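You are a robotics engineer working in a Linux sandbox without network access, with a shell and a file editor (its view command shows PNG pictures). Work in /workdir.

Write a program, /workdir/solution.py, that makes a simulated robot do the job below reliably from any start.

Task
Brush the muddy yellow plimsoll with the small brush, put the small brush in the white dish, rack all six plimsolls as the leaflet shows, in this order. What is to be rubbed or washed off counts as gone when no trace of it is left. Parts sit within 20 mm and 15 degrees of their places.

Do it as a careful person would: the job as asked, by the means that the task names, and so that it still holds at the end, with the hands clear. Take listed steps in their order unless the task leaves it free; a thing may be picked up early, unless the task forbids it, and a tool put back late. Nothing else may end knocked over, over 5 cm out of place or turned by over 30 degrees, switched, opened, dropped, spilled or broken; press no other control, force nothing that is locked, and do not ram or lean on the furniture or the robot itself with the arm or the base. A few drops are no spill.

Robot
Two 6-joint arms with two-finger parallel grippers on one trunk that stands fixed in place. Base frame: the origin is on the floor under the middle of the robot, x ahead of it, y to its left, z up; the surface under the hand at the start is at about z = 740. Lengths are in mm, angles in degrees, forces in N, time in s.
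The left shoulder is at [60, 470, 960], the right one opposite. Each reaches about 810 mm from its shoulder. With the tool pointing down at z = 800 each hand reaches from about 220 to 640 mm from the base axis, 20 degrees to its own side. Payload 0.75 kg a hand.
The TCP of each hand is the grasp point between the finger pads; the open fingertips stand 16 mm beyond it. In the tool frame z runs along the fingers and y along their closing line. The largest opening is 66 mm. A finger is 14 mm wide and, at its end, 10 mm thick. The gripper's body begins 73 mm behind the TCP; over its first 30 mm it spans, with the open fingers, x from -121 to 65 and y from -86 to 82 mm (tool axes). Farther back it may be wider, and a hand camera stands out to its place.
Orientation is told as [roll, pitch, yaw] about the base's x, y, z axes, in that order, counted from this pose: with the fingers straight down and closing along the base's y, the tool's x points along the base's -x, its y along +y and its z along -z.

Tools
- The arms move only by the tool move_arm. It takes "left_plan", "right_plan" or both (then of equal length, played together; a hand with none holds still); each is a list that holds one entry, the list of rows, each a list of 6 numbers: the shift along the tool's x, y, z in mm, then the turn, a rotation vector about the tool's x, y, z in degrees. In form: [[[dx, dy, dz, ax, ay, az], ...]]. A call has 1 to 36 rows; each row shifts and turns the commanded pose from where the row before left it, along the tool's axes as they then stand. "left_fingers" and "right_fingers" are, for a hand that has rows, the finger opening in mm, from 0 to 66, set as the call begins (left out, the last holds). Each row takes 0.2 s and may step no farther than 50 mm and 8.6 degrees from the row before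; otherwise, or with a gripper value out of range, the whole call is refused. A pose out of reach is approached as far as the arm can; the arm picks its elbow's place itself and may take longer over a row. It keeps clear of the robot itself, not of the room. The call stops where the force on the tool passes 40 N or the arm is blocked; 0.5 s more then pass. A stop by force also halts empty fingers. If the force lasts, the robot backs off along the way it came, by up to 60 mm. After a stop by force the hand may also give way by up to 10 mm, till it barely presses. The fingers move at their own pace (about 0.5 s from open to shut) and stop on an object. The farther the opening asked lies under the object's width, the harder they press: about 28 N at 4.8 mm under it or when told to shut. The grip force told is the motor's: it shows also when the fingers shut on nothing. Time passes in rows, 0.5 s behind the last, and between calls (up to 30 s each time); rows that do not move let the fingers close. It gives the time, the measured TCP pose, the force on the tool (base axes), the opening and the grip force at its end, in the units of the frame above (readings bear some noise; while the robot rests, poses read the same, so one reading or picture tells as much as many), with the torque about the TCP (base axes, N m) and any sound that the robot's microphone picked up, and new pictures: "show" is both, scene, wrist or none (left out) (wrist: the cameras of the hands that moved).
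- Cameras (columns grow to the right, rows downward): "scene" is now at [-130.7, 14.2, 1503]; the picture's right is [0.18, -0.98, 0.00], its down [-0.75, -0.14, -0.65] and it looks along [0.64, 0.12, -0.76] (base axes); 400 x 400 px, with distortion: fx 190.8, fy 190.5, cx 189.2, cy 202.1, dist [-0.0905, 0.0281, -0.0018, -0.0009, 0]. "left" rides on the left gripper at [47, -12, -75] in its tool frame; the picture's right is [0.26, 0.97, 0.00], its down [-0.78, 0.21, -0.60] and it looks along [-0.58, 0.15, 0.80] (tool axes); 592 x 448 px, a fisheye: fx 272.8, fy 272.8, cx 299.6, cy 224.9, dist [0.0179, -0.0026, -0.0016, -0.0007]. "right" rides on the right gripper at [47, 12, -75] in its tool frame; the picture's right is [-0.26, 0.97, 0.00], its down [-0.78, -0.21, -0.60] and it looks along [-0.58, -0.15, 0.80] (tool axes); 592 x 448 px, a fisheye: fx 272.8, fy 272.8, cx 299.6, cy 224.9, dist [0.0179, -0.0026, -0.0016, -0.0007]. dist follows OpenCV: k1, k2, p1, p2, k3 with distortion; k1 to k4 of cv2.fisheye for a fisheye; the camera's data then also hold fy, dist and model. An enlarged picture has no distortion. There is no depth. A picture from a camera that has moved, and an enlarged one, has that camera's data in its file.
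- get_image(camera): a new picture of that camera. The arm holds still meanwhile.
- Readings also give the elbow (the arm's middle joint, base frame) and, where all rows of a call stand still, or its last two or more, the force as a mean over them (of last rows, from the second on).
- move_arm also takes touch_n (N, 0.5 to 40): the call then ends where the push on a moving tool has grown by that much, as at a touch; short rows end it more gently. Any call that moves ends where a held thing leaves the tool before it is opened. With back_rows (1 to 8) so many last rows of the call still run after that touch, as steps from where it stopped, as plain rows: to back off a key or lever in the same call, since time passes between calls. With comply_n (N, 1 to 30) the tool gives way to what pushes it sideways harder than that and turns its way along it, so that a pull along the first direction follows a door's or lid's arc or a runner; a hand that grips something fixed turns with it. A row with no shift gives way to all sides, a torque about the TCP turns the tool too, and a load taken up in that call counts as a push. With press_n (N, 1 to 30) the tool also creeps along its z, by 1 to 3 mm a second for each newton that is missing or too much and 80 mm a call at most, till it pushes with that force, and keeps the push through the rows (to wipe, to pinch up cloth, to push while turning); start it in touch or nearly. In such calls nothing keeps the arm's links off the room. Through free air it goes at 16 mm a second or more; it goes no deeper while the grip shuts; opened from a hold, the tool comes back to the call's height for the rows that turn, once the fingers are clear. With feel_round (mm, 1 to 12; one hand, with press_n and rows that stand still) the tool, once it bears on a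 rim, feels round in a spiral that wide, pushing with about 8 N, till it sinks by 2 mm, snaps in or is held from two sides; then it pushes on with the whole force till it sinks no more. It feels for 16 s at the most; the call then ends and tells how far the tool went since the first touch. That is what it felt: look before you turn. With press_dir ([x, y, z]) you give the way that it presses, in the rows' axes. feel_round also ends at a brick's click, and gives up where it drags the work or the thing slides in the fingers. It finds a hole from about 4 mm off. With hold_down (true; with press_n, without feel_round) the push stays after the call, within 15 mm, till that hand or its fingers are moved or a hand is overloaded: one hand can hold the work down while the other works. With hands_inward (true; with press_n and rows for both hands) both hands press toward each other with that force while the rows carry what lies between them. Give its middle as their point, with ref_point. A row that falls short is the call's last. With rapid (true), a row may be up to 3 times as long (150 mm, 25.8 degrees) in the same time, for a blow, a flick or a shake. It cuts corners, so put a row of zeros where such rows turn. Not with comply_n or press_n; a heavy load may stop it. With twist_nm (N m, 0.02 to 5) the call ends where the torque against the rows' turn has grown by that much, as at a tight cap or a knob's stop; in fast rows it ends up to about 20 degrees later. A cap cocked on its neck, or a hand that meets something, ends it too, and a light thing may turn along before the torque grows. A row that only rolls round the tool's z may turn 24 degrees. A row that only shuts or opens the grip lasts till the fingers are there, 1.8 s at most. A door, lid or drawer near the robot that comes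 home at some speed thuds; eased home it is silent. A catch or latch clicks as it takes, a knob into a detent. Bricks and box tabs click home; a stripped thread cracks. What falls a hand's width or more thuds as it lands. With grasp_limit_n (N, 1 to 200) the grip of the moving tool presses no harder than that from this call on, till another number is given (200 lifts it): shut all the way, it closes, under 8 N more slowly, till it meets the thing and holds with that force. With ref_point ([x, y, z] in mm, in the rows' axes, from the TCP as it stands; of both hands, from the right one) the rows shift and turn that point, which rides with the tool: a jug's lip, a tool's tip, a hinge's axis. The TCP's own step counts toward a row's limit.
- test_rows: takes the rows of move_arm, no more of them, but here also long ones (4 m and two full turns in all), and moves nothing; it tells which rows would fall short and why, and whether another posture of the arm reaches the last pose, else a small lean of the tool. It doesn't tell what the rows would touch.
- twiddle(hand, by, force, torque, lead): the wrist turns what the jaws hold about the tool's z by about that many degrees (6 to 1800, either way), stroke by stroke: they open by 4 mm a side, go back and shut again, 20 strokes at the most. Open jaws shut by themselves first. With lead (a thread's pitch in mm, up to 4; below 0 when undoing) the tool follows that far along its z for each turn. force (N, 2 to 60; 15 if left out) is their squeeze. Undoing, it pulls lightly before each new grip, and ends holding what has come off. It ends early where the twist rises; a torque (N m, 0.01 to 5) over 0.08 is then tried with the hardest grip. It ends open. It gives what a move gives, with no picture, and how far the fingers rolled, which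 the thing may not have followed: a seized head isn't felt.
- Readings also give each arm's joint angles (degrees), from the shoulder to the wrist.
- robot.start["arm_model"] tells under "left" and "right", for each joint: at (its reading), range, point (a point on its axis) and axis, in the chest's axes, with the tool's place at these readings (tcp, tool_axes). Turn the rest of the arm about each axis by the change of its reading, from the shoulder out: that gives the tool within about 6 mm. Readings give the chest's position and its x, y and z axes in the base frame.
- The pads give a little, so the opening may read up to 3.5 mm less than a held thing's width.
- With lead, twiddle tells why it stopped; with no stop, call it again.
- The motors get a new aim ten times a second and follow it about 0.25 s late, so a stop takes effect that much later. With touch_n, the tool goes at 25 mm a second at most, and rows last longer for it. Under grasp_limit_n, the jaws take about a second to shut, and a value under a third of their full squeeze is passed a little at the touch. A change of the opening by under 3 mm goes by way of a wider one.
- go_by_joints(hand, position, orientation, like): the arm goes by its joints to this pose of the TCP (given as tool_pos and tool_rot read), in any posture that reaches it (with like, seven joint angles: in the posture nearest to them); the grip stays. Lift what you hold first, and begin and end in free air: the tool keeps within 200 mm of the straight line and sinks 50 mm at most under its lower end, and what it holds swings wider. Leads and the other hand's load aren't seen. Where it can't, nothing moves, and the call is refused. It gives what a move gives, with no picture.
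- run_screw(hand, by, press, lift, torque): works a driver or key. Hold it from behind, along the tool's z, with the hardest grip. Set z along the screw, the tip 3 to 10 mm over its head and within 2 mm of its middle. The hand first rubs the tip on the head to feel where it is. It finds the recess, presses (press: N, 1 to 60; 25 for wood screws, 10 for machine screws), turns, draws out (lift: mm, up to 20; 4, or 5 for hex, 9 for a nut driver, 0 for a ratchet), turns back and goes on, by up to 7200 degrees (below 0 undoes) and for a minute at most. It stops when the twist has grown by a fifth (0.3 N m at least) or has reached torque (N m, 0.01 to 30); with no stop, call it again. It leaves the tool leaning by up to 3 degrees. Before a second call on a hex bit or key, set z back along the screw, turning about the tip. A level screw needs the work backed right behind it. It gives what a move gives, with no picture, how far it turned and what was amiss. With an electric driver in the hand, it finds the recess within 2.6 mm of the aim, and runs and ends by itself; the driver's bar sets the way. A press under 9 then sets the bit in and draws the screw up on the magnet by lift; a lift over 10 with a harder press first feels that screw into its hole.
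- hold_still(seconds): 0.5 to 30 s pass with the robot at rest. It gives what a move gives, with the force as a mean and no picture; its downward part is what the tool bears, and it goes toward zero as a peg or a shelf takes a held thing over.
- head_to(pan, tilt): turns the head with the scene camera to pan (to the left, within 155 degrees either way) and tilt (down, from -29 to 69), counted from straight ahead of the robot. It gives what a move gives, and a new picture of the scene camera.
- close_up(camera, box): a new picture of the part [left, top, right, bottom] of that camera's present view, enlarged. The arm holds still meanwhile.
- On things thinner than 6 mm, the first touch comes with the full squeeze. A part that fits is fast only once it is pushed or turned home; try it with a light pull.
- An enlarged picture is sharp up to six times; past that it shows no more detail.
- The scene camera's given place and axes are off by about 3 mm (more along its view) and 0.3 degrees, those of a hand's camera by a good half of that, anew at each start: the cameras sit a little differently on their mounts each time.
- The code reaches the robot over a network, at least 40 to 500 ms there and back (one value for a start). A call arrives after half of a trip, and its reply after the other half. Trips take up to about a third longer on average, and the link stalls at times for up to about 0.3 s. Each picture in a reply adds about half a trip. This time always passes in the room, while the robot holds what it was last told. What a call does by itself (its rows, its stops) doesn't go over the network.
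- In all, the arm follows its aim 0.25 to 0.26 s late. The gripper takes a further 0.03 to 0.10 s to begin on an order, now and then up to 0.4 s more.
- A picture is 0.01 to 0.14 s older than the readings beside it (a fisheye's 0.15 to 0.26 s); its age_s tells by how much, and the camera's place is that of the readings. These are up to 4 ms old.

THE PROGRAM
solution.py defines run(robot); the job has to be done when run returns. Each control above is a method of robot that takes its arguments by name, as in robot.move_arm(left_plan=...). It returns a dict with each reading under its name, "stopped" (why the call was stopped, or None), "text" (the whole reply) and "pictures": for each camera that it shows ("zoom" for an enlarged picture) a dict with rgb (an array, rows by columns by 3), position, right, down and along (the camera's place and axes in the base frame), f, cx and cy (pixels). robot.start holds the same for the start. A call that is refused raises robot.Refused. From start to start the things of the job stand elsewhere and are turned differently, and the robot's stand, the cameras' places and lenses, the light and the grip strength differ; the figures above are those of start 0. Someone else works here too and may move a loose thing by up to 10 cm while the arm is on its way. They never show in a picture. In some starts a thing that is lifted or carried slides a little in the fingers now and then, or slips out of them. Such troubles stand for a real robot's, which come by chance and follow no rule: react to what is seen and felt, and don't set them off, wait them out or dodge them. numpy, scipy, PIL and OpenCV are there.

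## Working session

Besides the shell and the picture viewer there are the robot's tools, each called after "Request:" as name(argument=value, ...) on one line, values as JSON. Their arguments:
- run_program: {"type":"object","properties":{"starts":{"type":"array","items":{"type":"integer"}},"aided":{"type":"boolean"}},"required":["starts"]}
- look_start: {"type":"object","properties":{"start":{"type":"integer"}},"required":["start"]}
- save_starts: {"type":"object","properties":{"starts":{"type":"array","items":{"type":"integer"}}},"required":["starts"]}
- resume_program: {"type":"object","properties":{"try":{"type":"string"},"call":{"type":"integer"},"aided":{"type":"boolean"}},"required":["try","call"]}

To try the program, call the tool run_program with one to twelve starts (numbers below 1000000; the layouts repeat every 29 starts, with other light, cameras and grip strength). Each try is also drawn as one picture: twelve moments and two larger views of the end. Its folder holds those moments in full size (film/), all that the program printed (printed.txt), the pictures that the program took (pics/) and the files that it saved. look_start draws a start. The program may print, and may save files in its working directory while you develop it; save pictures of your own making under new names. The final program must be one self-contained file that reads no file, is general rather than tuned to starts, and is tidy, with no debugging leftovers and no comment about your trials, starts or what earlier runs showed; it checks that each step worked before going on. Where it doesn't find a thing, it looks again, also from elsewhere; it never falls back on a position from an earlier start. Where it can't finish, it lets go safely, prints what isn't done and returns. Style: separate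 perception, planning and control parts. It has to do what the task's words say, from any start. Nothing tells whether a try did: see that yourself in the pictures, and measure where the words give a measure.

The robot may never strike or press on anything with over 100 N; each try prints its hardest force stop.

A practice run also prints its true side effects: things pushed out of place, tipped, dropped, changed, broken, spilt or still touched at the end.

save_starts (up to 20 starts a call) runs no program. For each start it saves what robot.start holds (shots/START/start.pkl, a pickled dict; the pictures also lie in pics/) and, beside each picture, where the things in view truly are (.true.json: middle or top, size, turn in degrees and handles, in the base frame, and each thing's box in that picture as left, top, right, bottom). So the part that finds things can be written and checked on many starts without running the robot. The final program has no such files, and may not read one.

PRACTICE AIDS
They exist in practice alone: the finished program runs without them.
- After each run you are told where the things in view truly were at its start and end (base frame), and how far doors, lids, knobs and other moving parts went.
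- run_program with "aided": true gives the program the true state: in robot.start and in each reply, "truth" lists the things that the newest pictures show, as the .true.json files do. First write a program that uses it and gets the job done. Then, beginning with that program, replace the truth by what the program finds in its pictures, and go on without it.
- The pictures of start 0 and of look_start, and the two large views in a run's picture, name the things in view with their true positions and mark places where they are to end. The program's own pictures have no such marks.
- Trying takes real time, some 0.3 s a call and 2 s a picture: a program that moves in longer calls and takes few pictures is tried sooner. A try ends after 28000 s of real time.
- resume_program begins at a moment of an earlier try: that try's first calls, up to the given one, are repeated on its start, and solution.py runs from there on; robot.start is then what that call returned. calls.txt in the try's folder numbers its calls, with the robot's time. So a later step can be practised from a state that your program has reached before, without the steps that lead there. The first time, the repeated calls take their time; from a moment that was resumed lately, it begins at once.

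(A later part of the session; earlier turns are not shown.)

```bash
cd /workdir; cat src/p4a_planning.py
```

```text
# =============================================================================
# Planning: grasps, places and paths
# =============================================================================

JOINT_LOW = np.array([-170, -90, 30, -130, 18, -170])
JOINT_HIGH = np.array([170, 66, 160, 130, 120, 170])
LEANS = (0, 10, -10, 20, -20, 30, -30, 40, -40)
HOVER = 70.0
DETOUR = 3.0        # the cost of setting a thing down on the way
HARDLY = 14.0       # the cost above which a thing that is in the hand is rather taken anew
STROKE = 16.0       # how far the brush goes to either side
SLOPE = 11.0        # of the brush's face, down towards the toe
PLAY = 16.0         # by how much the fingers are wider than what they come down on
PARKED = {"left": shift(250, 600, 1080) @ POINTING_DOWN, "right": shift(250, -560, 1080) @ POINTING_DOWN}


def raised(pose, height):
    return shift(z=height) @ pose


def hand_points(opening):
    return np.vstack([finger_points(opening), BODY_SKIN])


OPEN_HAND = hand_points(FULLY_OPEN)


def grasps_of(shape, leans=LEANS):
    """(cost, tool pose in the thing's frame): across its width, leaning along its length."""
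    grasps = [(cost + (lean / 25) ** 2, shift(*point) @ turn(Y, lean) @ turn(Z, flip) @ POINTING_DOWN)
              for cost, point in shape.holds for lean in leans for flip in (0, 180)]
    return [(cost, grasp) for cost, grasp in grasps
            if min(solid.distance(carry(grasp, BODY_SKIN)).min() for solid in shape.solids) > 6]


class Obstacles:
    """A snapshot of placed solids above the table."""

    def __init__(self, parts):
        self.parts = [(inverse(pose), solid) for pose, solid in parts]
        corners = [carry(pose, solid.corners) for pose, solid in parts]
        self.low = np.array([c.min(0) for c in corners]).reshape(-1, 3)
        self.high = np.array([c.max(0) for c in corners]).reshape(-1, 3)

    def distance(self, pose, points, enough=30.0):
        """The least distance of the placed points from any solid, up to what is enough."""
        points = carry(pose, points)
        low, high, least = self.low - enough, self.high + enough, enough
        for k in np.flatnonzero(((low < points.max(0)) & (high > points.min(0))).all(1)):
            back, solid = self.parts[k]
            near = points[((points > low[k]) & (points < high[k])).all(1)]
            least = solid.distance(carry(back, near)).min(initial=least)
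        return least

    def clearance(self, pose, points, enough=30.0):
        """The same, and from the table, whose level is known better."""
        return min(self.distance(pose, points, enough), 2 * ((points @ pose[Z, :3]).min() + pose[Z, 3] - TABLE_Z))


@dataclass
class Place:
    """A pose for a thing, in the frame of the thing that it goes on or into."""
    base: str
    pose: np.ndarray
    cost: float = 0.0
    contact: float = None   # for brushing: where along its length the brush bears, amid its strokes

    def where(self, world):
        return world.pose(self.base) @ self.pose


@dataclass
class Leg:
    """One hand takes a thing, with the tool at `grasp` in the thing's frame, to a goal or to a stop on the way."""
    hand: str
    grasp: np.ndarray
    place: Place
    cost: float
    final: bool = True


class Planner:
    def __init__(self, world):
        self.world = world
        self.setbacks = []      # (hand, tool pose) where something has gone wrong

    def solids(self, but=()):
        return self.world.solids([name for name in self.world.things if name not in but]) + [(np.eye(4), STAND)]

    def obstacles(self, but=(), arm=None):
        return Obstacles(self.solids(but) + (self.world.arm_solids(arm) if arm else []))

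    def reach(self, hand, tool):
        """The joint readings for a tool pose, or None where the arm would be near a limit or its stand."""
        joints = self.world.joints_for(hand, tool)
        if joints is None or (joints < JOINT_LOW).any() or (joints > JOINT_HIGH).any():
            return None
        if STAND.distance(tool[:3, 3]) < 200 and STAND.distance(carry(tool_at(hand, joints), OPEN_HAND)).min() < 4:
            return None
        return joints

    # ---- grasps

    def strain(self, hand, tool):
        """A cost for being at a pose and above it: for a stretched arm, and for setbacks there."""
        low = self.reach(hand, tool)
        high = None if low is None else self.reach(hand, raised(tool, HOVER))
        if high is None or abs(high - low).max() > 45:
            return np.inf
        stretch = sum(np.interp(q[2], (30, 50), (1, 0)) + np.interp(q[4], (18, 35), (1, 0)) for q in (low, high)) / 2
        return stretch + sum(1.5 for who, pose in self.setbacks if who == hand
                             and np.linalg.norm((pose - tool)[:2, 3]) < 25 and gap(pose, tool)[1] < 12)

    @staticmethod
    def tightness(tool, points, obstacles):
        """A cost for coming down to a pose with open fingers; infinite where the hand would touch."""
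        room = 12.0
        for height in (0, 20, 40):
            room = obstacles.clearance(raised(tool, height), points, room)
            if room <= 2:
                return np.inf
        return ((12 - room) / 4) ** 2

    def options(self, name):
        """(cost, hand, grasp) for each way to hold a thing; the first is the present one, if it is held."""
        thing = self.world.things[name]
        present = [(0, thing.hand, inverse(self.world.grip(name)))] if thing.hand else []
        return present + [(cost, hand, grasp) for cost, grasp in grasps_of(thing.shape) for hand in HANDS]

    def holding(self, name, options, poses, obstacles, spent=0, limit=np.inf, wary=1):
        """What each option has cost so far, plus having the thing at some poses; infinite past a limit."""
        points = hand_points(self.world.things[name].shape.width + PLAY)
        costs = spent + np.array([cost / 2 for cost, _, _ in options])
        for k, (_, hand, grasp) in enumerate(options):
            if costs[k] < limit:
                costs[k] += wary * max(self.strain(hand, pose @ grasp) for pose in poses)
            if costs[k] < limit:
                costs[k] += max(self.tightness(pose @ grasp, points, obstacles) for pose in poses)
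        return np.where(costs < limit, costs, np.inf)

    def taking(self, name, options):
        """The cost of each option with the thing where it is."""
        if self.world.things[name].hand:
            return np.r_[0, np.full(len(options) - 1, np.inf)]
        return self.holding(name, options, [self.world.pose(name)], self.obstacles([name]))

    def leaving(self, name, options, place, spent=0, limit=np.inf):
        """What each option has cost so far, plus having the thing at a place."""
        obstacles = self.obstacles([name] if place.base == "rack" else [name, place.base])
        pose, spent = place.where(self.world), spent + place.cost
        if place.contact is None:
            return self.holding(name, options, [pose], obstacles, spent, limit)
        levers = np.array([grasp[X, 3] - place.contact for _, _, grasp in options])
        ends = [pose @ shift(x=end) for end in (-STROKE, STROKE)]
        return self.holding(name, options, ends, obstacles, spent + (levers / 12) ** 2, limit, wary=3)

    def straight_leg(self, name, options, spent, goals, limit=np.inf):
        """The cheapest leg that ends at one of the goals; its hand is None if none costs less than a limit."""
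        best = Leg(None, None, None, limit)
        for goal in sorted(goals, key=lambda goal: goal.cost):
            costs = self.leaving(name, options, goal, spent, best.cost)
            if costs.min() < best.cost:
                best = Leg(*options[np.argmin(costs)][1:], goal, costs.min())
        return best

    def next_leg(self, name, goals):
        """The first leg of the cheapest way to one of the goals: straight there, or by way of a stop."""
        options = self.options(name)
        taking = self.taking(name, options)
        best = self.straight_leg(name, options, taking, goals)
        if best.cost < (HARDLY if self.world.things[name].hand else taking.min() + DETOUR + 1):
            return best
        easiest = self.straight_leg(name, options, 0, goals).cost
        ending = np.min([self.leaving(name, options, goal, 0, easiest + 4) for goal in goals] or [np.inf], axis=0)
        stops = self.free_places(name)
        for stop in stops:
            if best.cost <= taking.min() + easiest + DETOUR + 2 * stop.cost + 1:
                break
            second = self.leaving(name, options, stop, ending + DETOUR, best.cost - taking.min()).min()
            costs = self.leaving(name, options, stop, taking + second, best.cost)
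            if costs.min() < best.cost:
                best = Leg(*options[np.argmin(costs)][1:], stop, costs.min(), final=False)
        if best.hand or np.isinf(easiest):
            return best
        stops = [stop for stop in stops if max(gap(stop.where(self.world), self.world.pose(name))) > 40]
        return replace(self.straight_leg(name, options, taking, stops), final=False)

    # ---- free places

    def free_places(self, name, on_rack=True, middle=0):
        """Roomy places on the table or on the rack, between the arms or about some other y; the best first."""
        shape, rack, ground = self.world.things[name].shape, self.world.pose("rack"), self.world.ground
        obstacles, places = self.obstacles([name]), []
        for x, y, yaw in grid(np.arange(200, 600, 25), np.arange(-200, 201, 25), np.arange(-180, 180, 22.5)):
            pose = flat(x, middle + y, TABLE_Z, yaw)
            if ground.distance(carry(pose, shape.skin)).max() < 0:
                room = min(obstacles.distance(raised(pose, height), shape.skin, 28) for height in (0, 40))
                if room > 12:
                    places.append(Place("rack", inverse(rack) @ pose, (28 - room) / 28 + abs(y) / 400))
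        beside = self.obstacles([name, "rack"])
        for y, yaw, flip in grid(np.arange(-200, 201, 25), (-40, -20, 0, 20, 40), (0, 180)):
            pose = flat(2, y, RACK.TOP, yaw + flip)
            if on_rack and abs((rack @ pose)[Y, 3]) < 120 and beside.distance(rack @ pose, shape.skin) > 20:
                places.append(Place("rack", pose, 1 + abs(yaw) / 80))
        return sorted(places, key=lambda place: place.cost)

    def place_nearby(self, name):
        """A free place for a held thing that its hand gets to with little ado; None if there is none."""
        pose, options = self.world.pose(name), self.options(name)[:1]
        places = self.free_places(name, on_rack=not self.world.things[name].loose, middle=pose[Y, 3])
        ways = [np.dot(gap(pose, place.where(self.world)), (1 / 100, 1 / 60)) for place in places]
        places = [replace(place, cost=place.cost + way) for place, way in zip(places, ways)]
        return self.straight_leg(name, options, 0, places).place

    # ---- paths

    def lifted(self, hand, tool, height, drawn_in):
        """Joints for the tool at least so high and drawn in towards the shoulder, further if need be."""
        inward = unit((SHOULDER[hand][:3, 3] - tool[:3, 3]) * (1, 1, 0))
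        for far in np.arange(drawn_in, drawn_in + 160, 20):
            joints = self.reach(hand, shift(*inward * far) @ raised(tool, max(0, height - tool[Z, 3])))
            if joints is not None:
                return joints
        return None

    def line(self, hand, goals):
        """Joint waypoints that take the tool straight from pose to pose."""
        path = []
        for start, goal in zip([self.world.tool(hand), *goals], goals):
            far, turned = gap(start, goal)
            parts = np.linspace(0, 1, int(max(far / 10, turned / 4)) + 2)[1:]
            path += [self.world.joints_for(hand, blend(start, goal, part)) for part in parts]
        if any(joints is None for joints in path):
            raise Trouble(f"the {hand} hand can't reach that far")
        return path

    def bulk(self, hand, opening):
        """Points on a hand and its load, in the tool's frame."""
        held = self.world.held_by(hand)
        load = [carry(self.world.grip(held), self.world.things[held].shape.skin)] if held else []
        return np.vstack([hand_points(opening), *load])

    def way_up(self, hand, but=()):
        """The nearest pose that the hand and its load can slide to and rise from; None if there is none."""
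        tool, points = self.world.tool(hand), self.bulk(hand, self.world.stances[hand].opening)
        obstacles = self.obstacles([self.world.held_by(hand), "dish", *but])
        snug = min(obstacles.distance(tool, points), 2) - 2
        offsets = np.unique(np.r_[-24:25:6, -132:133:12])
        for x, y, yaw in sorted(grid(offsets, offsets, np.arange(-80, 81, 20)), key=np.linalg.norm):
            aside = nudge(tool, np.array([x, y, 0, 0, 0, yaw]))
            parts = np.linspace(0, 1, int(np.linalg.norm((x, y, yaw)) / 5) + 2)[1:]
            if (all(obstacles.distance(raised(aside, height), points, 4) > 2 for height in (24, 8, 16, 34, 46, 60))
                    and np.isfinite(self.strain(hand, aside))
                    and all(obstacles.distance(blend(tool, aside, part), points, 4) > snug for part in parts)):
                return aside
        return None

    def headroom(self, hand):
        """How far a loaded hand can go straight down before it or its load meets something."""
        tool, points = self.world.tool(hand), self.bulk(hand, self.world.stances[hand].opening)
        obstacles, to_table = self.obstacles([self.world.held_by(hand)]), carry(tool, points)[:, Z].min() - TABLE_Z
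        return next((depth for depth in np.arange(0, to_table, 2)
                     if obstacles.distance(raised(tool, -depth), points) < -2), to_table)

    def route(self, hand, goal, opening):
        """Joint waypoints that take the hand and its load to a pose, clear of everything."""
        world = self.world
        start, first, last = world.tool(hand), world.stances[hand].joints, self.reach(hand, goal)
        if last is None:
            raise Trouble(f"the {hand} hand can't reach that far")
        points, obstacles = self.bulk(hand, opening), self.obstacles([world.held_by(hand)], other(hand))
        ends = [(tool[:3, 3], obstacles.clearance(tool, points) - 3) for tool in (start, goal)]

        def spare(path):
            least = np.inf
            for a, b in zip([first] + path, path):
                for joints in np.linspace(a, b, int((abs(b - a) / (2, 2, 2, 5, 4, 6)).max()) + 2)[1:]:
                    tool = world.tool_for(hand, joints)
                    needed = min(22, *(room + np.linalg.norm(tool[:3, 3] - end) / 8 for end, room in ends))
                    least = min(least, obstacles.clearance(tool, points) - needed)
                    if least < -12:
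                        return least
            return least

        paths = [[last]]
        for drawn_in, height in itertools.product((0, 70, 150), (870, 910, 950, 1000, 1060)):
            out, back = (self.lifted(hand, tool, height, drawn_in) for tool in (start, goal))
            paths += [[joints for joints in via if joints is not None] + [last] for via in ([out], [back], [out, back])]
        best, most = None, -12
        for path in paths:
            room = spare(path)
            if room >= 0:
                return path
            if room > most:
                best, most = path, room
        if best is None:
            raise Trouble(f"no clear path was found for the {hand} hand")
        return best

    # ---- looking

    def lookouts(self, hand, point):
        """Tool poses from which the hand's camera sees a point, each from another side."""
        towards = (point - SHOULDER[hand][:3, 3]) * (1, 1, 0)
        bearing = np.degrees(np.arctan2(towards[Y], towards[X]))
        spot = SHOULDER[hand][:3, 3] + unit(towards) * np.clip(np.linalg.norm(towards) - 60, 300, 500)
        return [flat(spot[X], spot[Y], height, bearing + yaw) @ POINTING_DOWN
                for height, yaw in ((960, 0), (925, 50), (925, -50))]

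    def viewpoint(self, hand, name):
        """A tool pose nearby from which the camera looks past the hand's load at a shoe's toe, or None."""
        world, held = self.world, self.world.held_by(hand)
        tool, shoe, best = world.tool(hand), world.pose(name), (np.inf, None)
        toe, rest = carry(shoe, oval(30, 32, 25, 12) + (55, 0, 0)), carry(shoe, oval(62, 24, 30, 12) - (12, 0, 0))
        cap = (shoe @ turn(Y, 25))[:3, Z]
        own = (finger_solids(np.eye(4), world.stances[hand].opening)
               + [(world.grip(held), solid) for solid in world.things[held].shape.solids])
        others = world.solids(set(world.things) - {name, held})
        for yaw, x, y, height in grid((0, 40, -40), np.arange(-120, 121, 20), np.arange(-120, 121, 20), (105, 135)):
            pose = nudge(tool, np.array([x, y, TABLE_Z + height - tool[Z, 3], 0, 0, yaw]))
            camera = pose @ world.mounts[hand]
            sight = unit(toe.mean(0) - camera[:3, 3])
            cost = 2 + sight @ cap - sight @ camera[:3, Z] + np.hypot(x, y) / 1000 + abs(yaw) / 200
            if cost < best[0] and self.reach(hand, pose) is not None:
                points = np.vstack([toe, rest])
                hidden = unit(points - camera[:3, 3]) @ camera[:3, Z] < 0.66
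                for place, solid in others + [(pose @ place, solid) for place, solid in own]:
                    hidden |= solid.hides(carry(inverse(place), camera[:3, 3]), carry(inverse(place), points))
                if not hidden[:len(toe)].any() and cost + hidden.mean() < best[0]:
                    best = cost + hidden.mean(), pose
        return best[1]

    def out_of_the_way(self, hand):
        """Where a hand waits: parked if it is empty, else over its own end of the table with its load level."""
        if not self.world.held_by(hand):
            return PARKED[hand]
        tool, ends = self.world.tool(hand), self.world.ground.corners[:, Y]
        spot = np.array([310, np.clip(-400 * MIRROR[hand], ends.min() + 30, ends.max() - 30), TABLE_Z + 140])
        for yaw in sorted(range(-180, 180, 30), key=abs):
            pose = nudge(tool, np.r_[spot - tool[:3, 3], 0, 0, yaw])
            if self.reach(hand, pose) is not None:
                return pose
        return tool

    # ---- brushing

    def brushing_places(self, name, askews=(0, 14, -14, 28, -28)):
        """Places for the brush across a shoe's toe, where its strokes stay clear of all else.

        Strokes along the shoe would shove it away, and a hold far from the contact lets the brush swing.
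        """
        shoe, obstacles = self.world.things[name].shape, self.obstacles([name, "brush"])
        tilt = turn(Y, SLOPE)
        height = ((shoe.toe[shoe.toe[:, X] > 34] - shoe.TOE_MIDDLE) @ tilt[:3, Z]).max()
        places = [Place(name, shift(*shoe.TOE_MIDDLE) @ tilt @ flat(0, 0, height, across + askew) @ shift(x=-contact),
                        (askew / 14) ** 2 + (contact / 24) ** 2, contact)
                  for across, askew, contact in grid((90, -90), askews, (0, 12, -12, 24, -24))]
        return [place for place in places
                if all(obstacles.clearance(place.where(self.world) @ shift(end, 0, -3), BRUSH.skin) > 6
                       for end in (-STROKE, STROKE))]

    def brushing_stop(self, name):
        """A place on the table where a shoe is so much easier to brush that it pays to move it; else None."""
        holds, options = self.options("brush"), self.options(name)
        taking, lifting = self.taking("brush", holds), self.taking(name, options)
        taker = holds[np.argmin(taking)][1]
        taking = np.minimum(taking, [taking.min() + DETOUR * (1.5 if hand == taker else 2.5) for _, hand, _ in holds])
        best, least = None, self.straight_leg("brush", holds, taking, self.brushing_places(name)).cost - DETOUR
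        for stop in self.free_places(name, on_rack=False):
            if least <= taking.min() + lifting.min() + stop.cost + 1.5:
                break
            moving = self.leaving(name, options, stop, lifting, least - taking.min()).min()
            if np.isfinite(moving):
                with self.world.supposing(name, stop.where(self.world)):
                    leg = self.straight_leg("brush", holds, taking + moving, self.brushing_places(name, [0]), least)
                if leg.hand:
                    best, least = stop, leg.cost
        return best


class Brushing:
    """Sets how hard to brush: as lightly as will do, since a hard stroke shoves the shoe along."""

    def __init__(self):
        self.depth, self.mud, self.touches, self.clean_looks = 3.5, None, 0, 0

    def note(self, mud, shoved):
        """Take in what a touch of the brush has done."""
        if shoved > 12:
            self.depth = max(self.depth - 1, 2)
        elif mud > 1 and self.mud - mud < 0.3:
            self.depth = min(self.depth + 1.5, 11)
        self.mud, self.touches = mud, self.touches + 1
        self.clean_looks = self.clean_looks + 1 if mud < 1 else 0

    def done(self):
        """One more touch follows the first clean look, for traces too faint to be seen."""
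        return self.clean_looks >= 2
```

```bash
cd /workdir; cat src/p4b_pushing.py src/p6_job.py
```

```text
# =============================================================================
# Planning: pushing a thing to where the fingers have room to take it
# =============================================================================

class Chart:
    """Distances to the obstacles on a lattice round a spot on the table, to try many positions at once."""

    CELL, SPAN, MARGIN, LEVELS, FAR, ARM = 2.0, 66, 110, 130, 14.0, 590.0

    def __init__(self, frame, parts):
        self.frame = frame
        across = np.arange(-self.SPAN - self.MARGIN, self.SPAN + self.MARGIN + 1, dtype=np.float32) * self.CELL
        axes = across, across, np.arange(self.LEVELS, dtype=np.float32) * self.CELL
        field = np.full([len(axis) for axis in axes], self.FAR, np.float32)
        for pose, solid in parts:
            corners = carry(inverse(frame) @ pose, solid.corners)
            cut = tuple(slice(*np.searchsorted(axis, (low - self.FAR, high + self.FAR)))
                        for axis, low, high in zip(axes, corners.min(0), corners.max(0)))
            x, y, z = np.ix_(*(axis[part] for axis, part in zip(axes, cut)))
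            faces = (solid.faces @ inverse(pose) @ frame).astype(np.float32)
            field[cut] = np.minimum(field[cut], reduce(np.maximum, (a * x + b * y + d + c * z for a, b, c, d in faces)))
        self.field = np.ascontiguousarray(np.moveaxis(field.clip(-self.FAR) * 4, 2, 0).round(), np.int8)
        self.from_above = np.minimum.accumulate(self.field[::-1])[::-1]
        self.stations = np.stack(np.meshgrid(*[across[self.MARGIN:-self.MARGIN]] * 2, [0], indexing="ij"), -1)[:, :, 0]

    def room(self, points, field, every=1):
        """The clearance of the points, when shifted to each station, or to every few."""
        x, y, z = np.round(points / self.CELL).astype(int).T
        inside = (np.maximum(abs(x), abs(y)) <= self.MARGIN) & (z < self.LEVELS)
        windows = sliding_window_view(field, self.stations.shape[:2], axis=(1, 2))[..., ::every, ::every]
        return windows[z[inside].clip(0), x[inside] + self.MARGIN, y[inside] + self.MARGIN].min(0) / np.float32(4)

    def spare_reach(self, tool, every=1):
        """By how much the nearer arm is long enough for a tool pose, when shifted to each station."""
        wrist = carry(raised(tool, HOVER / 2), (0, 0, -WRIST_TO_TCP))
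        shoulders = carry(inverse(self.frame), [SHOULDER[hand][:3, 3] for hand in HANDS]) - wrist
        x, y = self.stations[::every, :1, X], self.stations[:1, ::every, Y]
        return self.ARM - np.sqrt(np.minimum(*((x - a) ** 2 + (y - b) ** 2 + c ** 2 for a, b, c in shoulders)))

    def cells(self, xy):
        return tuple(np.clip(np.round(xy / self.CELL).astype(int) + self.SPAN, 0, 2 * self.SPAN).T)


@dataclass
class Push:
    """The tool comes down at `start` and goes straight to `end`; the thing should then be at `outcome`."""
    hand: str
    opening: float
    start: np.ndarray
    end: np.ndarray
    outcome: np.ndarray


class PushPlanner:
    """Tries thousands of straight fingertip pushes in a model of sliding, a few pushes ahead.

    A state is the thing's x, y and turn (radians) in the chart's frame; points of the plane are complex.
    """

    TURNS, STEP, STEPS, TOUCH_Z, FRICTION = 48, 3.0, 28, 31.0, 0.7
    LOST = 400.0

    def __init__(self, planner, name):
        world = planner.world
        self.planner, self.name, self.shape = planner, name, world.things[name].shape
        self.random = np.random.default_rng(len(planner.setbacks))
        frame = flat(*world.pose(name)[:2, 3], TABLE_Z, yaw_of(world.pose("rack")))
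        self.chart = Chart(frame, planner.solids([name]))
        self.state = np.array([0, 0, np.radians(yaw_of(inverse(frame) @ world.pose(name)))])
        self.sides = compass(24) @ (1, 1j)
        self.bounds = (self.shape.skin[:, :2] @ compass(24).T).max(0)
        self.gyration = 0.75 * self.bounds.max()
        self.map_attitudes()
        self.map_prospects(world.ground)

    def map_attitudes(self):
        """Ways to hold the hand: where each can be, and the outlines of its fingers at the thing's height."""
        self.attitudes, tips, rooms = [], [], []
        leans = [(X, 0)] + list(itertools.product((X, Y), (-45, -30, -15, 15, 30, 45)))
        for (axis, lean), yaw, opening, low in itertools.product(leans, (0, 90, 180, 270), (0, 20, 57), (6, 18)):
            tool = turn(axis, lean) @ turn(Z, yaw) @ POINTING_DOWN
            tool = raised(tool, low - carry(tool, finger_points(opening))[:, Z].min())
            points, fingers = carry(tool, hand_points(opening)), np.split(carry(tool, finger_points(opening)), 2)
            grazes = any(abs(finger[:, Z].min() - self.TOUCH_Z) < 7 for finger in fingers)
            within = self.chart.spare_reach(tool) > 0
            if within.any() and not grazes and carry(tool, BODY_SKIN)[:, Z].min() > 52:
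                self.attitudes.append((tool, opening, abs(lean) / 15))
                rooms.append([np.where(within, self.chart.room(points, field), 0)
                              for field in (self.chart.from_above, self.chart.field)])
                lows = [finger[finger[:, Z] < self.TOUCH_Z, :2] for finger in fingers]
                tips.append([low[np.argmax(low @ compass(8).T, 0)] @ (1, 1j) if len(low) else np.full(8, 1e4 + 0j)
                             for low in lows])
        self.tips, (self.room_above, self.room_beside) = np.array(tips), np.moveaxis(rooms, 1, 0)

    def map_prospects(self, ground):
        """For each state: the thing's clearance, and how far it would have to slide to be taken with ease."""
        chart, points = self.chart, hand_points(self.shape.width + PLAY)
        on_table = ground.distance(carry(chart.frame, chart.stations)) < 15
        on_table[[0, -1]] = on_table[:, [0, -1]] = False
        grasps, fits, prospects = grasps_of(self.shape, (0, -25, 25)), [], []
        for yaw in np.arange(self.TURNS) * 360 / self.TURNS:
            fits.append(np.where(on_table, chart.room(carry(turn(Z, yaw), self.shape.skin), chart.field), -chart.FAR))
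            prospect = self.LOST
            for cost, grasp in grasps:
                tool = turn(Z, yaw) @ grasp
                room, spare = chart.room(carry(tool, points), chart.from_above, 3), chart.spare_reach(tool, 3)
                effort = 3 * (cost + chart.FAR - room) + np.maximum(30 - spare, 0) / 3
                prospect = np.minimum(prospect, np.where((spare > 0) & (room > 4), effort, self.LOST))
            prospects.append(prospect)
        self.fits = np.array(fits)
        free = ndimage.maximum_filter(self.fits, (1, 3, 3))[:, ::3, ::3] > -1
        steps = (np.moveaxis(np.indices((3, 3, 3)), 0, -1) - 1) * (2 * np.pi * self.gyration / self.TURNS, 6, 6)
        prospect = np.array(prospects)
        for _ in range(40):
            prospect = ndimage.grey_erosion(np.where(free, prospect, self.LOST),
                                            structure=-np.linalg.norm(steps, axis=-1), mode="wrap")
        self.prospect = ndimage.gaussian_filter(np.minimum(prospect, ndimage.minimum_filter(prospect, 5) + 30), 0.8,
                                                mode="wrap")

    def look_up(self, at, angle):
        """The clearance and the prospect of states."""
        turns, cells = angle * self.TURNS / (2 * np.pi), self.chart.cells(np.c_[at.real, at.imag])
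        return (self.fits[(np.round(turns).astype(int) % self.TURNS, *cells)],
                ndimage.map_coordinates(self.prospect, [turns, *np.divide(cells, 3)], order=1, mode="grid-wrap"))

    def nearest(self, tips):
        """Of each row of points in the thing's frame, the one nearest to it: point, distance, outward normal."""
        heights = (tips[..., None] * self.sides.conj()).real - self.bounds
        rows, first = np.arange(len(tips)), heights.max(-1).argmin(-1)
        return tips[rows, first], heights[rows, first].max(-1), self.sides[heights[rows, first].argmax(-1)]

    def sample(self, state, count=5000):
        """Pushes that begin just clear of the thing: attitude, start, direction, and the gap at the start."""
        at, spin = state[X] + 1j * state[Y], np.exp(1j * state[2])
        around = (self.random.uniform(-1, 1, (100 * count, 2)) * (self.bounds[[0, 6]] + 55)) @ (1, 1j)
        start = np.round((at + spin * around) / self.chart.CELL) * self.chart.CELL
        attitude = self.random.integers(len(self.attitudes), size=len(start))
        room = self.room_above[(attitude, *self.chart.cells(np.c_[start.real, start.imag]))]
        keep = np.flatnonzero((room > 2) & (np.maximum(abs(start.real), abs(start.imag)) < 130))
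        keep = keep[np.argsort(self.random.random(len(keep)) * room[keep])][:12 * count]
        attitude, start = attitude[keep], start[keep]
        _, clear, outward = self.nearest((self.tips[attitude].reshape(-1, 16) + start[:, None] - at) / spin)
        bearing = np.angle(-outward * spin) + self.random.uniform(-0.9, 0.9, len(start))
        way = np.exp(1j * np.round(bearing / (np.pi / 8)) * np.pi / 8)
        keep = np.flatnonzero((clear > 2) & (clear < 9))[:count]
        return attitude[keep], start[keep], way[keep], clear[keep]

    def yielding(self, tips, way):
        """How a thing shifts and turns, in its own frame, to get out of the way of a finger."""
        point, clear, outward = self.nearest(tips)
        lever, inward = 1j * point, -outward
        force = (way - lever * (way * lever.conj()).real / (self.gyration ** 2 + abs(lever) ** 2)) / inward
        force = inward * (1 + 1j * np.clip(force.imag / np.maximum(force.real, 1e-3), -self.FRICTION, self.FRICTION))
        spin = (force * lever.conj()).real / self.gyration ** 2
        amount = np.maximum(-clear, 0) / np.maximum(((force + lever * spin) / inward).real, 0.4)
        return force * amount, spin * amount

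    def outcomes(self, state):
        """Rows of: cost, prospect, the state reached, attitude, and the hand's first and last x and y."""
        attitude, start, way, clear = self.sample(state)
        at, angle = np.full(len(start), state[X] + 1j * state[Y]), np.full(len(start), state[2])
        room = self.room_above[(attitude, *self.chart.cells(np.c_[start.real, start.imag]))]
        risk = np.array([cost for _, _, cost in self.attitudes])[attitude] + 2 * np.maximum(6 - clear, 0)
        least, alive, rows = np.minimum(self.look_up(at, angle)[0] - 1, 0.5), np.ones(len(start), bool), []
        for length in self.STEP * np.arange(1, self.STEPS + 1):
            hand = start + way * length
            for finger in (0, 1):
                spin = np.exp(1j * angle)
                moved, turned = self.yielding((self.tips[attitude, finger] + (hand - at)[:, None]) / spin[:, None],
                                              way / spin)
                at, angle = at + moved * spin, angle + turned
            room = np.minimum(room, self.room_beside[(attitude, *self.chart.cells(np.c_[hand.real, hand.imag]))])
            fits, prospect = self.look_up(at, angle)
            alive &= (room > 2) & (fits > least) & (np.maximum(abs(hand.real), abs(hand.imag)) < 130)
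            swing = abs(angle - state[2]) * self.gyration
            cost = 4 + risk + 2.5 * np.maximum(7 - room, 0) + length / 12 + swing / 6
            rows.append(np.c_[cost, prospect, at.real, at.imag, angle, attitude, start.real, start.imag,
                              hand.real, hand.imag][alive & (abs(at - state[X] - 1j * state[Y]) + swing > 10)])
        return np.vstack(rows)

    def push_for(self, row):
        """The Push that a row of outcomes stands for, or None if no arm can make it."""
        frame, (tool, opening, _) = self.chart.frame, self.attitudes[int(row[5])]
        start, end = frame @ shift(*row[6:8]) @ tool, frame @ shift(*row[8:10]) @ tool
        strain, hand = min((self.planner.strain(hand, start) + self.planner.strain(hand, end), hand) for hand in HANDS)
        outcome = frame @ flat(*row[2:4], 0, np.degrees(row[4]))
        return Push(hand, opening, start, end, outcome) if np.isfinite(strain) else None

    def verify(self, push, prospect):
        """A prospect, made worse if the arms can't in fact take the thing after that push."""
        planner, name, doubt = self.planner, self.name, 24
        if prospect < doubt:
            cost = planner.holding(name, planner.options(name), [push.outcome], planner.obstacles([name])).min()
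            return np.clip(4 * cost, prospect, doubt)
        return prospect

    def plan(self, depth=3, breadth=6):
        """The first push of the most promising series."""
        beam, best = [(0.0, self.state, None)], (np.inf, None)
        for _ in range(depth):
            ahead = []
            for spent, state, first in beam:
                rows, kept = self.outcomes(state), []
                for row in rows[np.argsort(rows[:, 0] / 3 + rows[:, 1])][:4000]:
                    differs = all(np.linalg.norm((row[2:5] - k) * (1, 1, self.gyration)) > 14 for k in kept)
                    push = self.push_for(row) if differs and len(kept) < breadth else None
                    if push:
                        kept.append(row[2:5])
                        ahead.append((spent + row[0], row[2:5], first or push, self.verify(push, row[1])))
            ahead.sort(key=lambda node: node[0] / 3 + node[3])
            if ahead and ahead[0][0] / 3 + ahead[0][3] < best[0]:
                best = ahead[0][0] / 3 + ahead[0][3], ahead[0][2]
            if not ahead or ahead[0][3] < 12:
                break
            beam = [node[:3] for node in ahead[:breadth]]
        return best[1]

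# =============================================================================
# The job
# =============================================================================

GOALS = {"brush": [Place("dish", flat(0, 0, DISH_FLOOR, yaw)) for yaw in (0, 180)],
         **{name: [Place("rack", RACK.place_of(shoe))] for name, shoe in PLIMSOLLS.items()}}


class Job:
    def __init__(self, robot):
        self.robot, self.world = robot, World()
        self.planner = Planner(self.world)
        self.motion = Motion(robot, self.world, self.planner)
        self.lookout = Lookout(robot, self.world, self.planner, self.motion)
        self.handling = Handling(self.world, self.planner, self.motion, self.lookout)
        self.calibrated, self.muddy, self.brushing = set(), None, Brushing()

    def steps(self):
        return ([("find everything", self.take_stock), ("brush the muddy plimsoll", self.brush_shoe),
                 ("put the brush in the dish", partial(self.put_away, "brush"))]
                + [(f"rack the {colour} plimsolls", partial(self.rack_pair, colour)) for colour in COLOURS]
                + [("see that all is in its place", self.look_over)])

    def persist(self, step, tries=8):
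        """Do a step; after trouble, take stock and go on with it from how things then are."""
        for attempt in range(tries):
            try:
                if attempt:
                    self.recover()
                step()
                return True
            except (Trouble, self.robot.Refused) as trouble:
                print("trouble:", trouble)
        return False

    def recover(self):
        for hand in HANDS:
            self.planner.setbacks.append((hand, self.world.tool(hand)))
            self.handling.withdraw(hand)
        self.take_stock()

    def take_stock(self):
        """Know where everything is, and the arms' errors."""
        for hand in HANDS:
            if not self.world.held_by(hand):
                self.motion.arms[hand].opening = FULLY_OPEN
            self.motion.park(hand)
        self.lookout.survey()
        if "rack" in self.lookout.missing():
            raise Trouble("the rack was not found")
        for hand in sorted(set(HANDS) - self.calibrated):
            self.motion.park(other(hand))
            self.lookout.calibrate(hand)
            self.calibrated.add(hand)
        if set(self.lookout.missing()) - {"leaflet"}:
            self.empty_hands()
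            self.lookout.roam(HANDS)
        if self.world.ground is None:
            self.world.note_ground()

    def empty_hands(self):
        for hand in HANDS:
            self.handling.set_aside(hand)

    def make_room(self, name):
        """Push a thing, if need be, to where the fingers get round it."""
        for _ in range(10):
            if self.planner.taking(name, self.planner.options(name)).min() < 5:
                return
            push = PushPlanner(self.planner, name).plan()
            if push is None:
                return
            self.motion.park(other(push.hand))
            self.handling.push(name, push)

    def fetch(self, name, goals):
        """Get a thing into a hand that can bring it to one of the goals; returns that last leg."""
        for _ in range(4):
            self.make_room(name)
            leg = self.planner.next_leg(name, goals())
            if leg.hand is None:
                raise Trouble(f"no way was found to move the {name}")
            self.motion.park(other(leg.hand))
            if not self.world.held_by(leg.hand):
                self.handling.pick(leg.hand, name, leg.grasp)
            if leg.final:
                return leg
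            self.handling.place(leg.hand, name, leg.place)
        raise Trouble(f"the {name} gets no nearer to its place")

    def move(self, name, goals):
        leg = self.fetch(name, lambda: goals)
        self.handling.place(leg.hand, name, leg.place)

    def fetch_brush(self):
        """Get the brush into a hand that can brush with it, moving the shoe first if that is easier."""
        places = partial(self.planner.brushing_places, self.muddy)
        if self.world.things["brush"].hand:
            leg = self.planner.straight_leg("brush", self.planner.options("brush")[:1], 0, places(), HARDLY)
            if leg.hand:
                return leg
        self.empty_hands()
        self.make_room("brush")
        stop = self.planner.brushing_stop(self.muddy)
        if stop:
            self.move(self.muddy, [stop])
        return self.fetch("brush", places)

    def brush_shoe(self):
        """Brush the toe a few strokes at a time, and look at it after each touch."""
        brushing = self.brushing
        if self.muddy is None:
            yellow = [name for name, shoe in PLIMSOLLS.items() if shoe.colour == "yellow"]
            self.muddy = max(yellow, key=self.lookout.mud_from_head)
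        while not brushing.done():
            if brushing.touches > 24:
                raise Trouble("mud still shows on the plimsoll")
            leg = self.fetch_brush()
            if brushing.mud is None:
                self.motion.travel(leg.hand, raised(self.handling.tool_for("brush", leg.place), HOVER))
                brushing.mud = self.lookout.mud(leg.hand, self.muddy)
            before = self.world.pose(self.muddy)
            self.handling.scrub(leg.hand, leg.place, brushing.depth)
            brushing.note(self.lookout.mud(leg.hand, self.muddy), toe_shift(before, self.world.pose(self.muddy)))

    def in_place(self, name):
        misses = [gap(goal.where(self.world), self.world.pose(name)) for goal in GOALS[name]]
        return not self.world.things[name].hand and any(far < 12 and turned < 10 for far, turned in misses)

    def put_away(self, name):
        if not self.in_place(name):
            self.move(name, GOALS[name])
        if not self.in_place(name):
            raise Trouble(f"the {name} has not stayed in its place")

    def rack_pair(self, colour):
        """Rack the two shoes of a colour: first one that is held, else the one nearer to its place."""
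        def way(name):
            far = gap(GOALS[name][0].where(self.world), self.world.pose(name))[0]
            return 0 if self.world.things[name].hand else far

        for name in sorted((name for name, shoe in PLIMSOLLS.items() if shoe.colour == colour), key=way):
            self.put_away(name)

    def look_over(self):
        """With the hands clear, see that everything is in its place, and put back what isn't."""
        for _ in range(3):
            self.take_stock()
            astray = sorted((name for name in GOALS if not self.in_place(name)),
                            key=lambda name: not self.world.things[name].hand)
            if not astray:
                return
            for name in astray:
                self.put_away(name)
        raise Trouble("things do not stay in their places")

    def give_up(self):
        """Set down whatever is held, and take the hands out of the way."""
        for hand in HANDS:
            self.persist(partial(self.handling.set_aside, hand), 2)
            self.persist(partial(self.motion.park, hand), 2)


def run(robot):
    job = Job(robot)
    steps = job.steps()
    for done, (title, step) in enumerate(steps):
        if not job.persist(step):
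            job.give_up()
            print("Not done:", "; ".join(title for title, _ in steps[done:]))
            return
    print("The job is done.")
```

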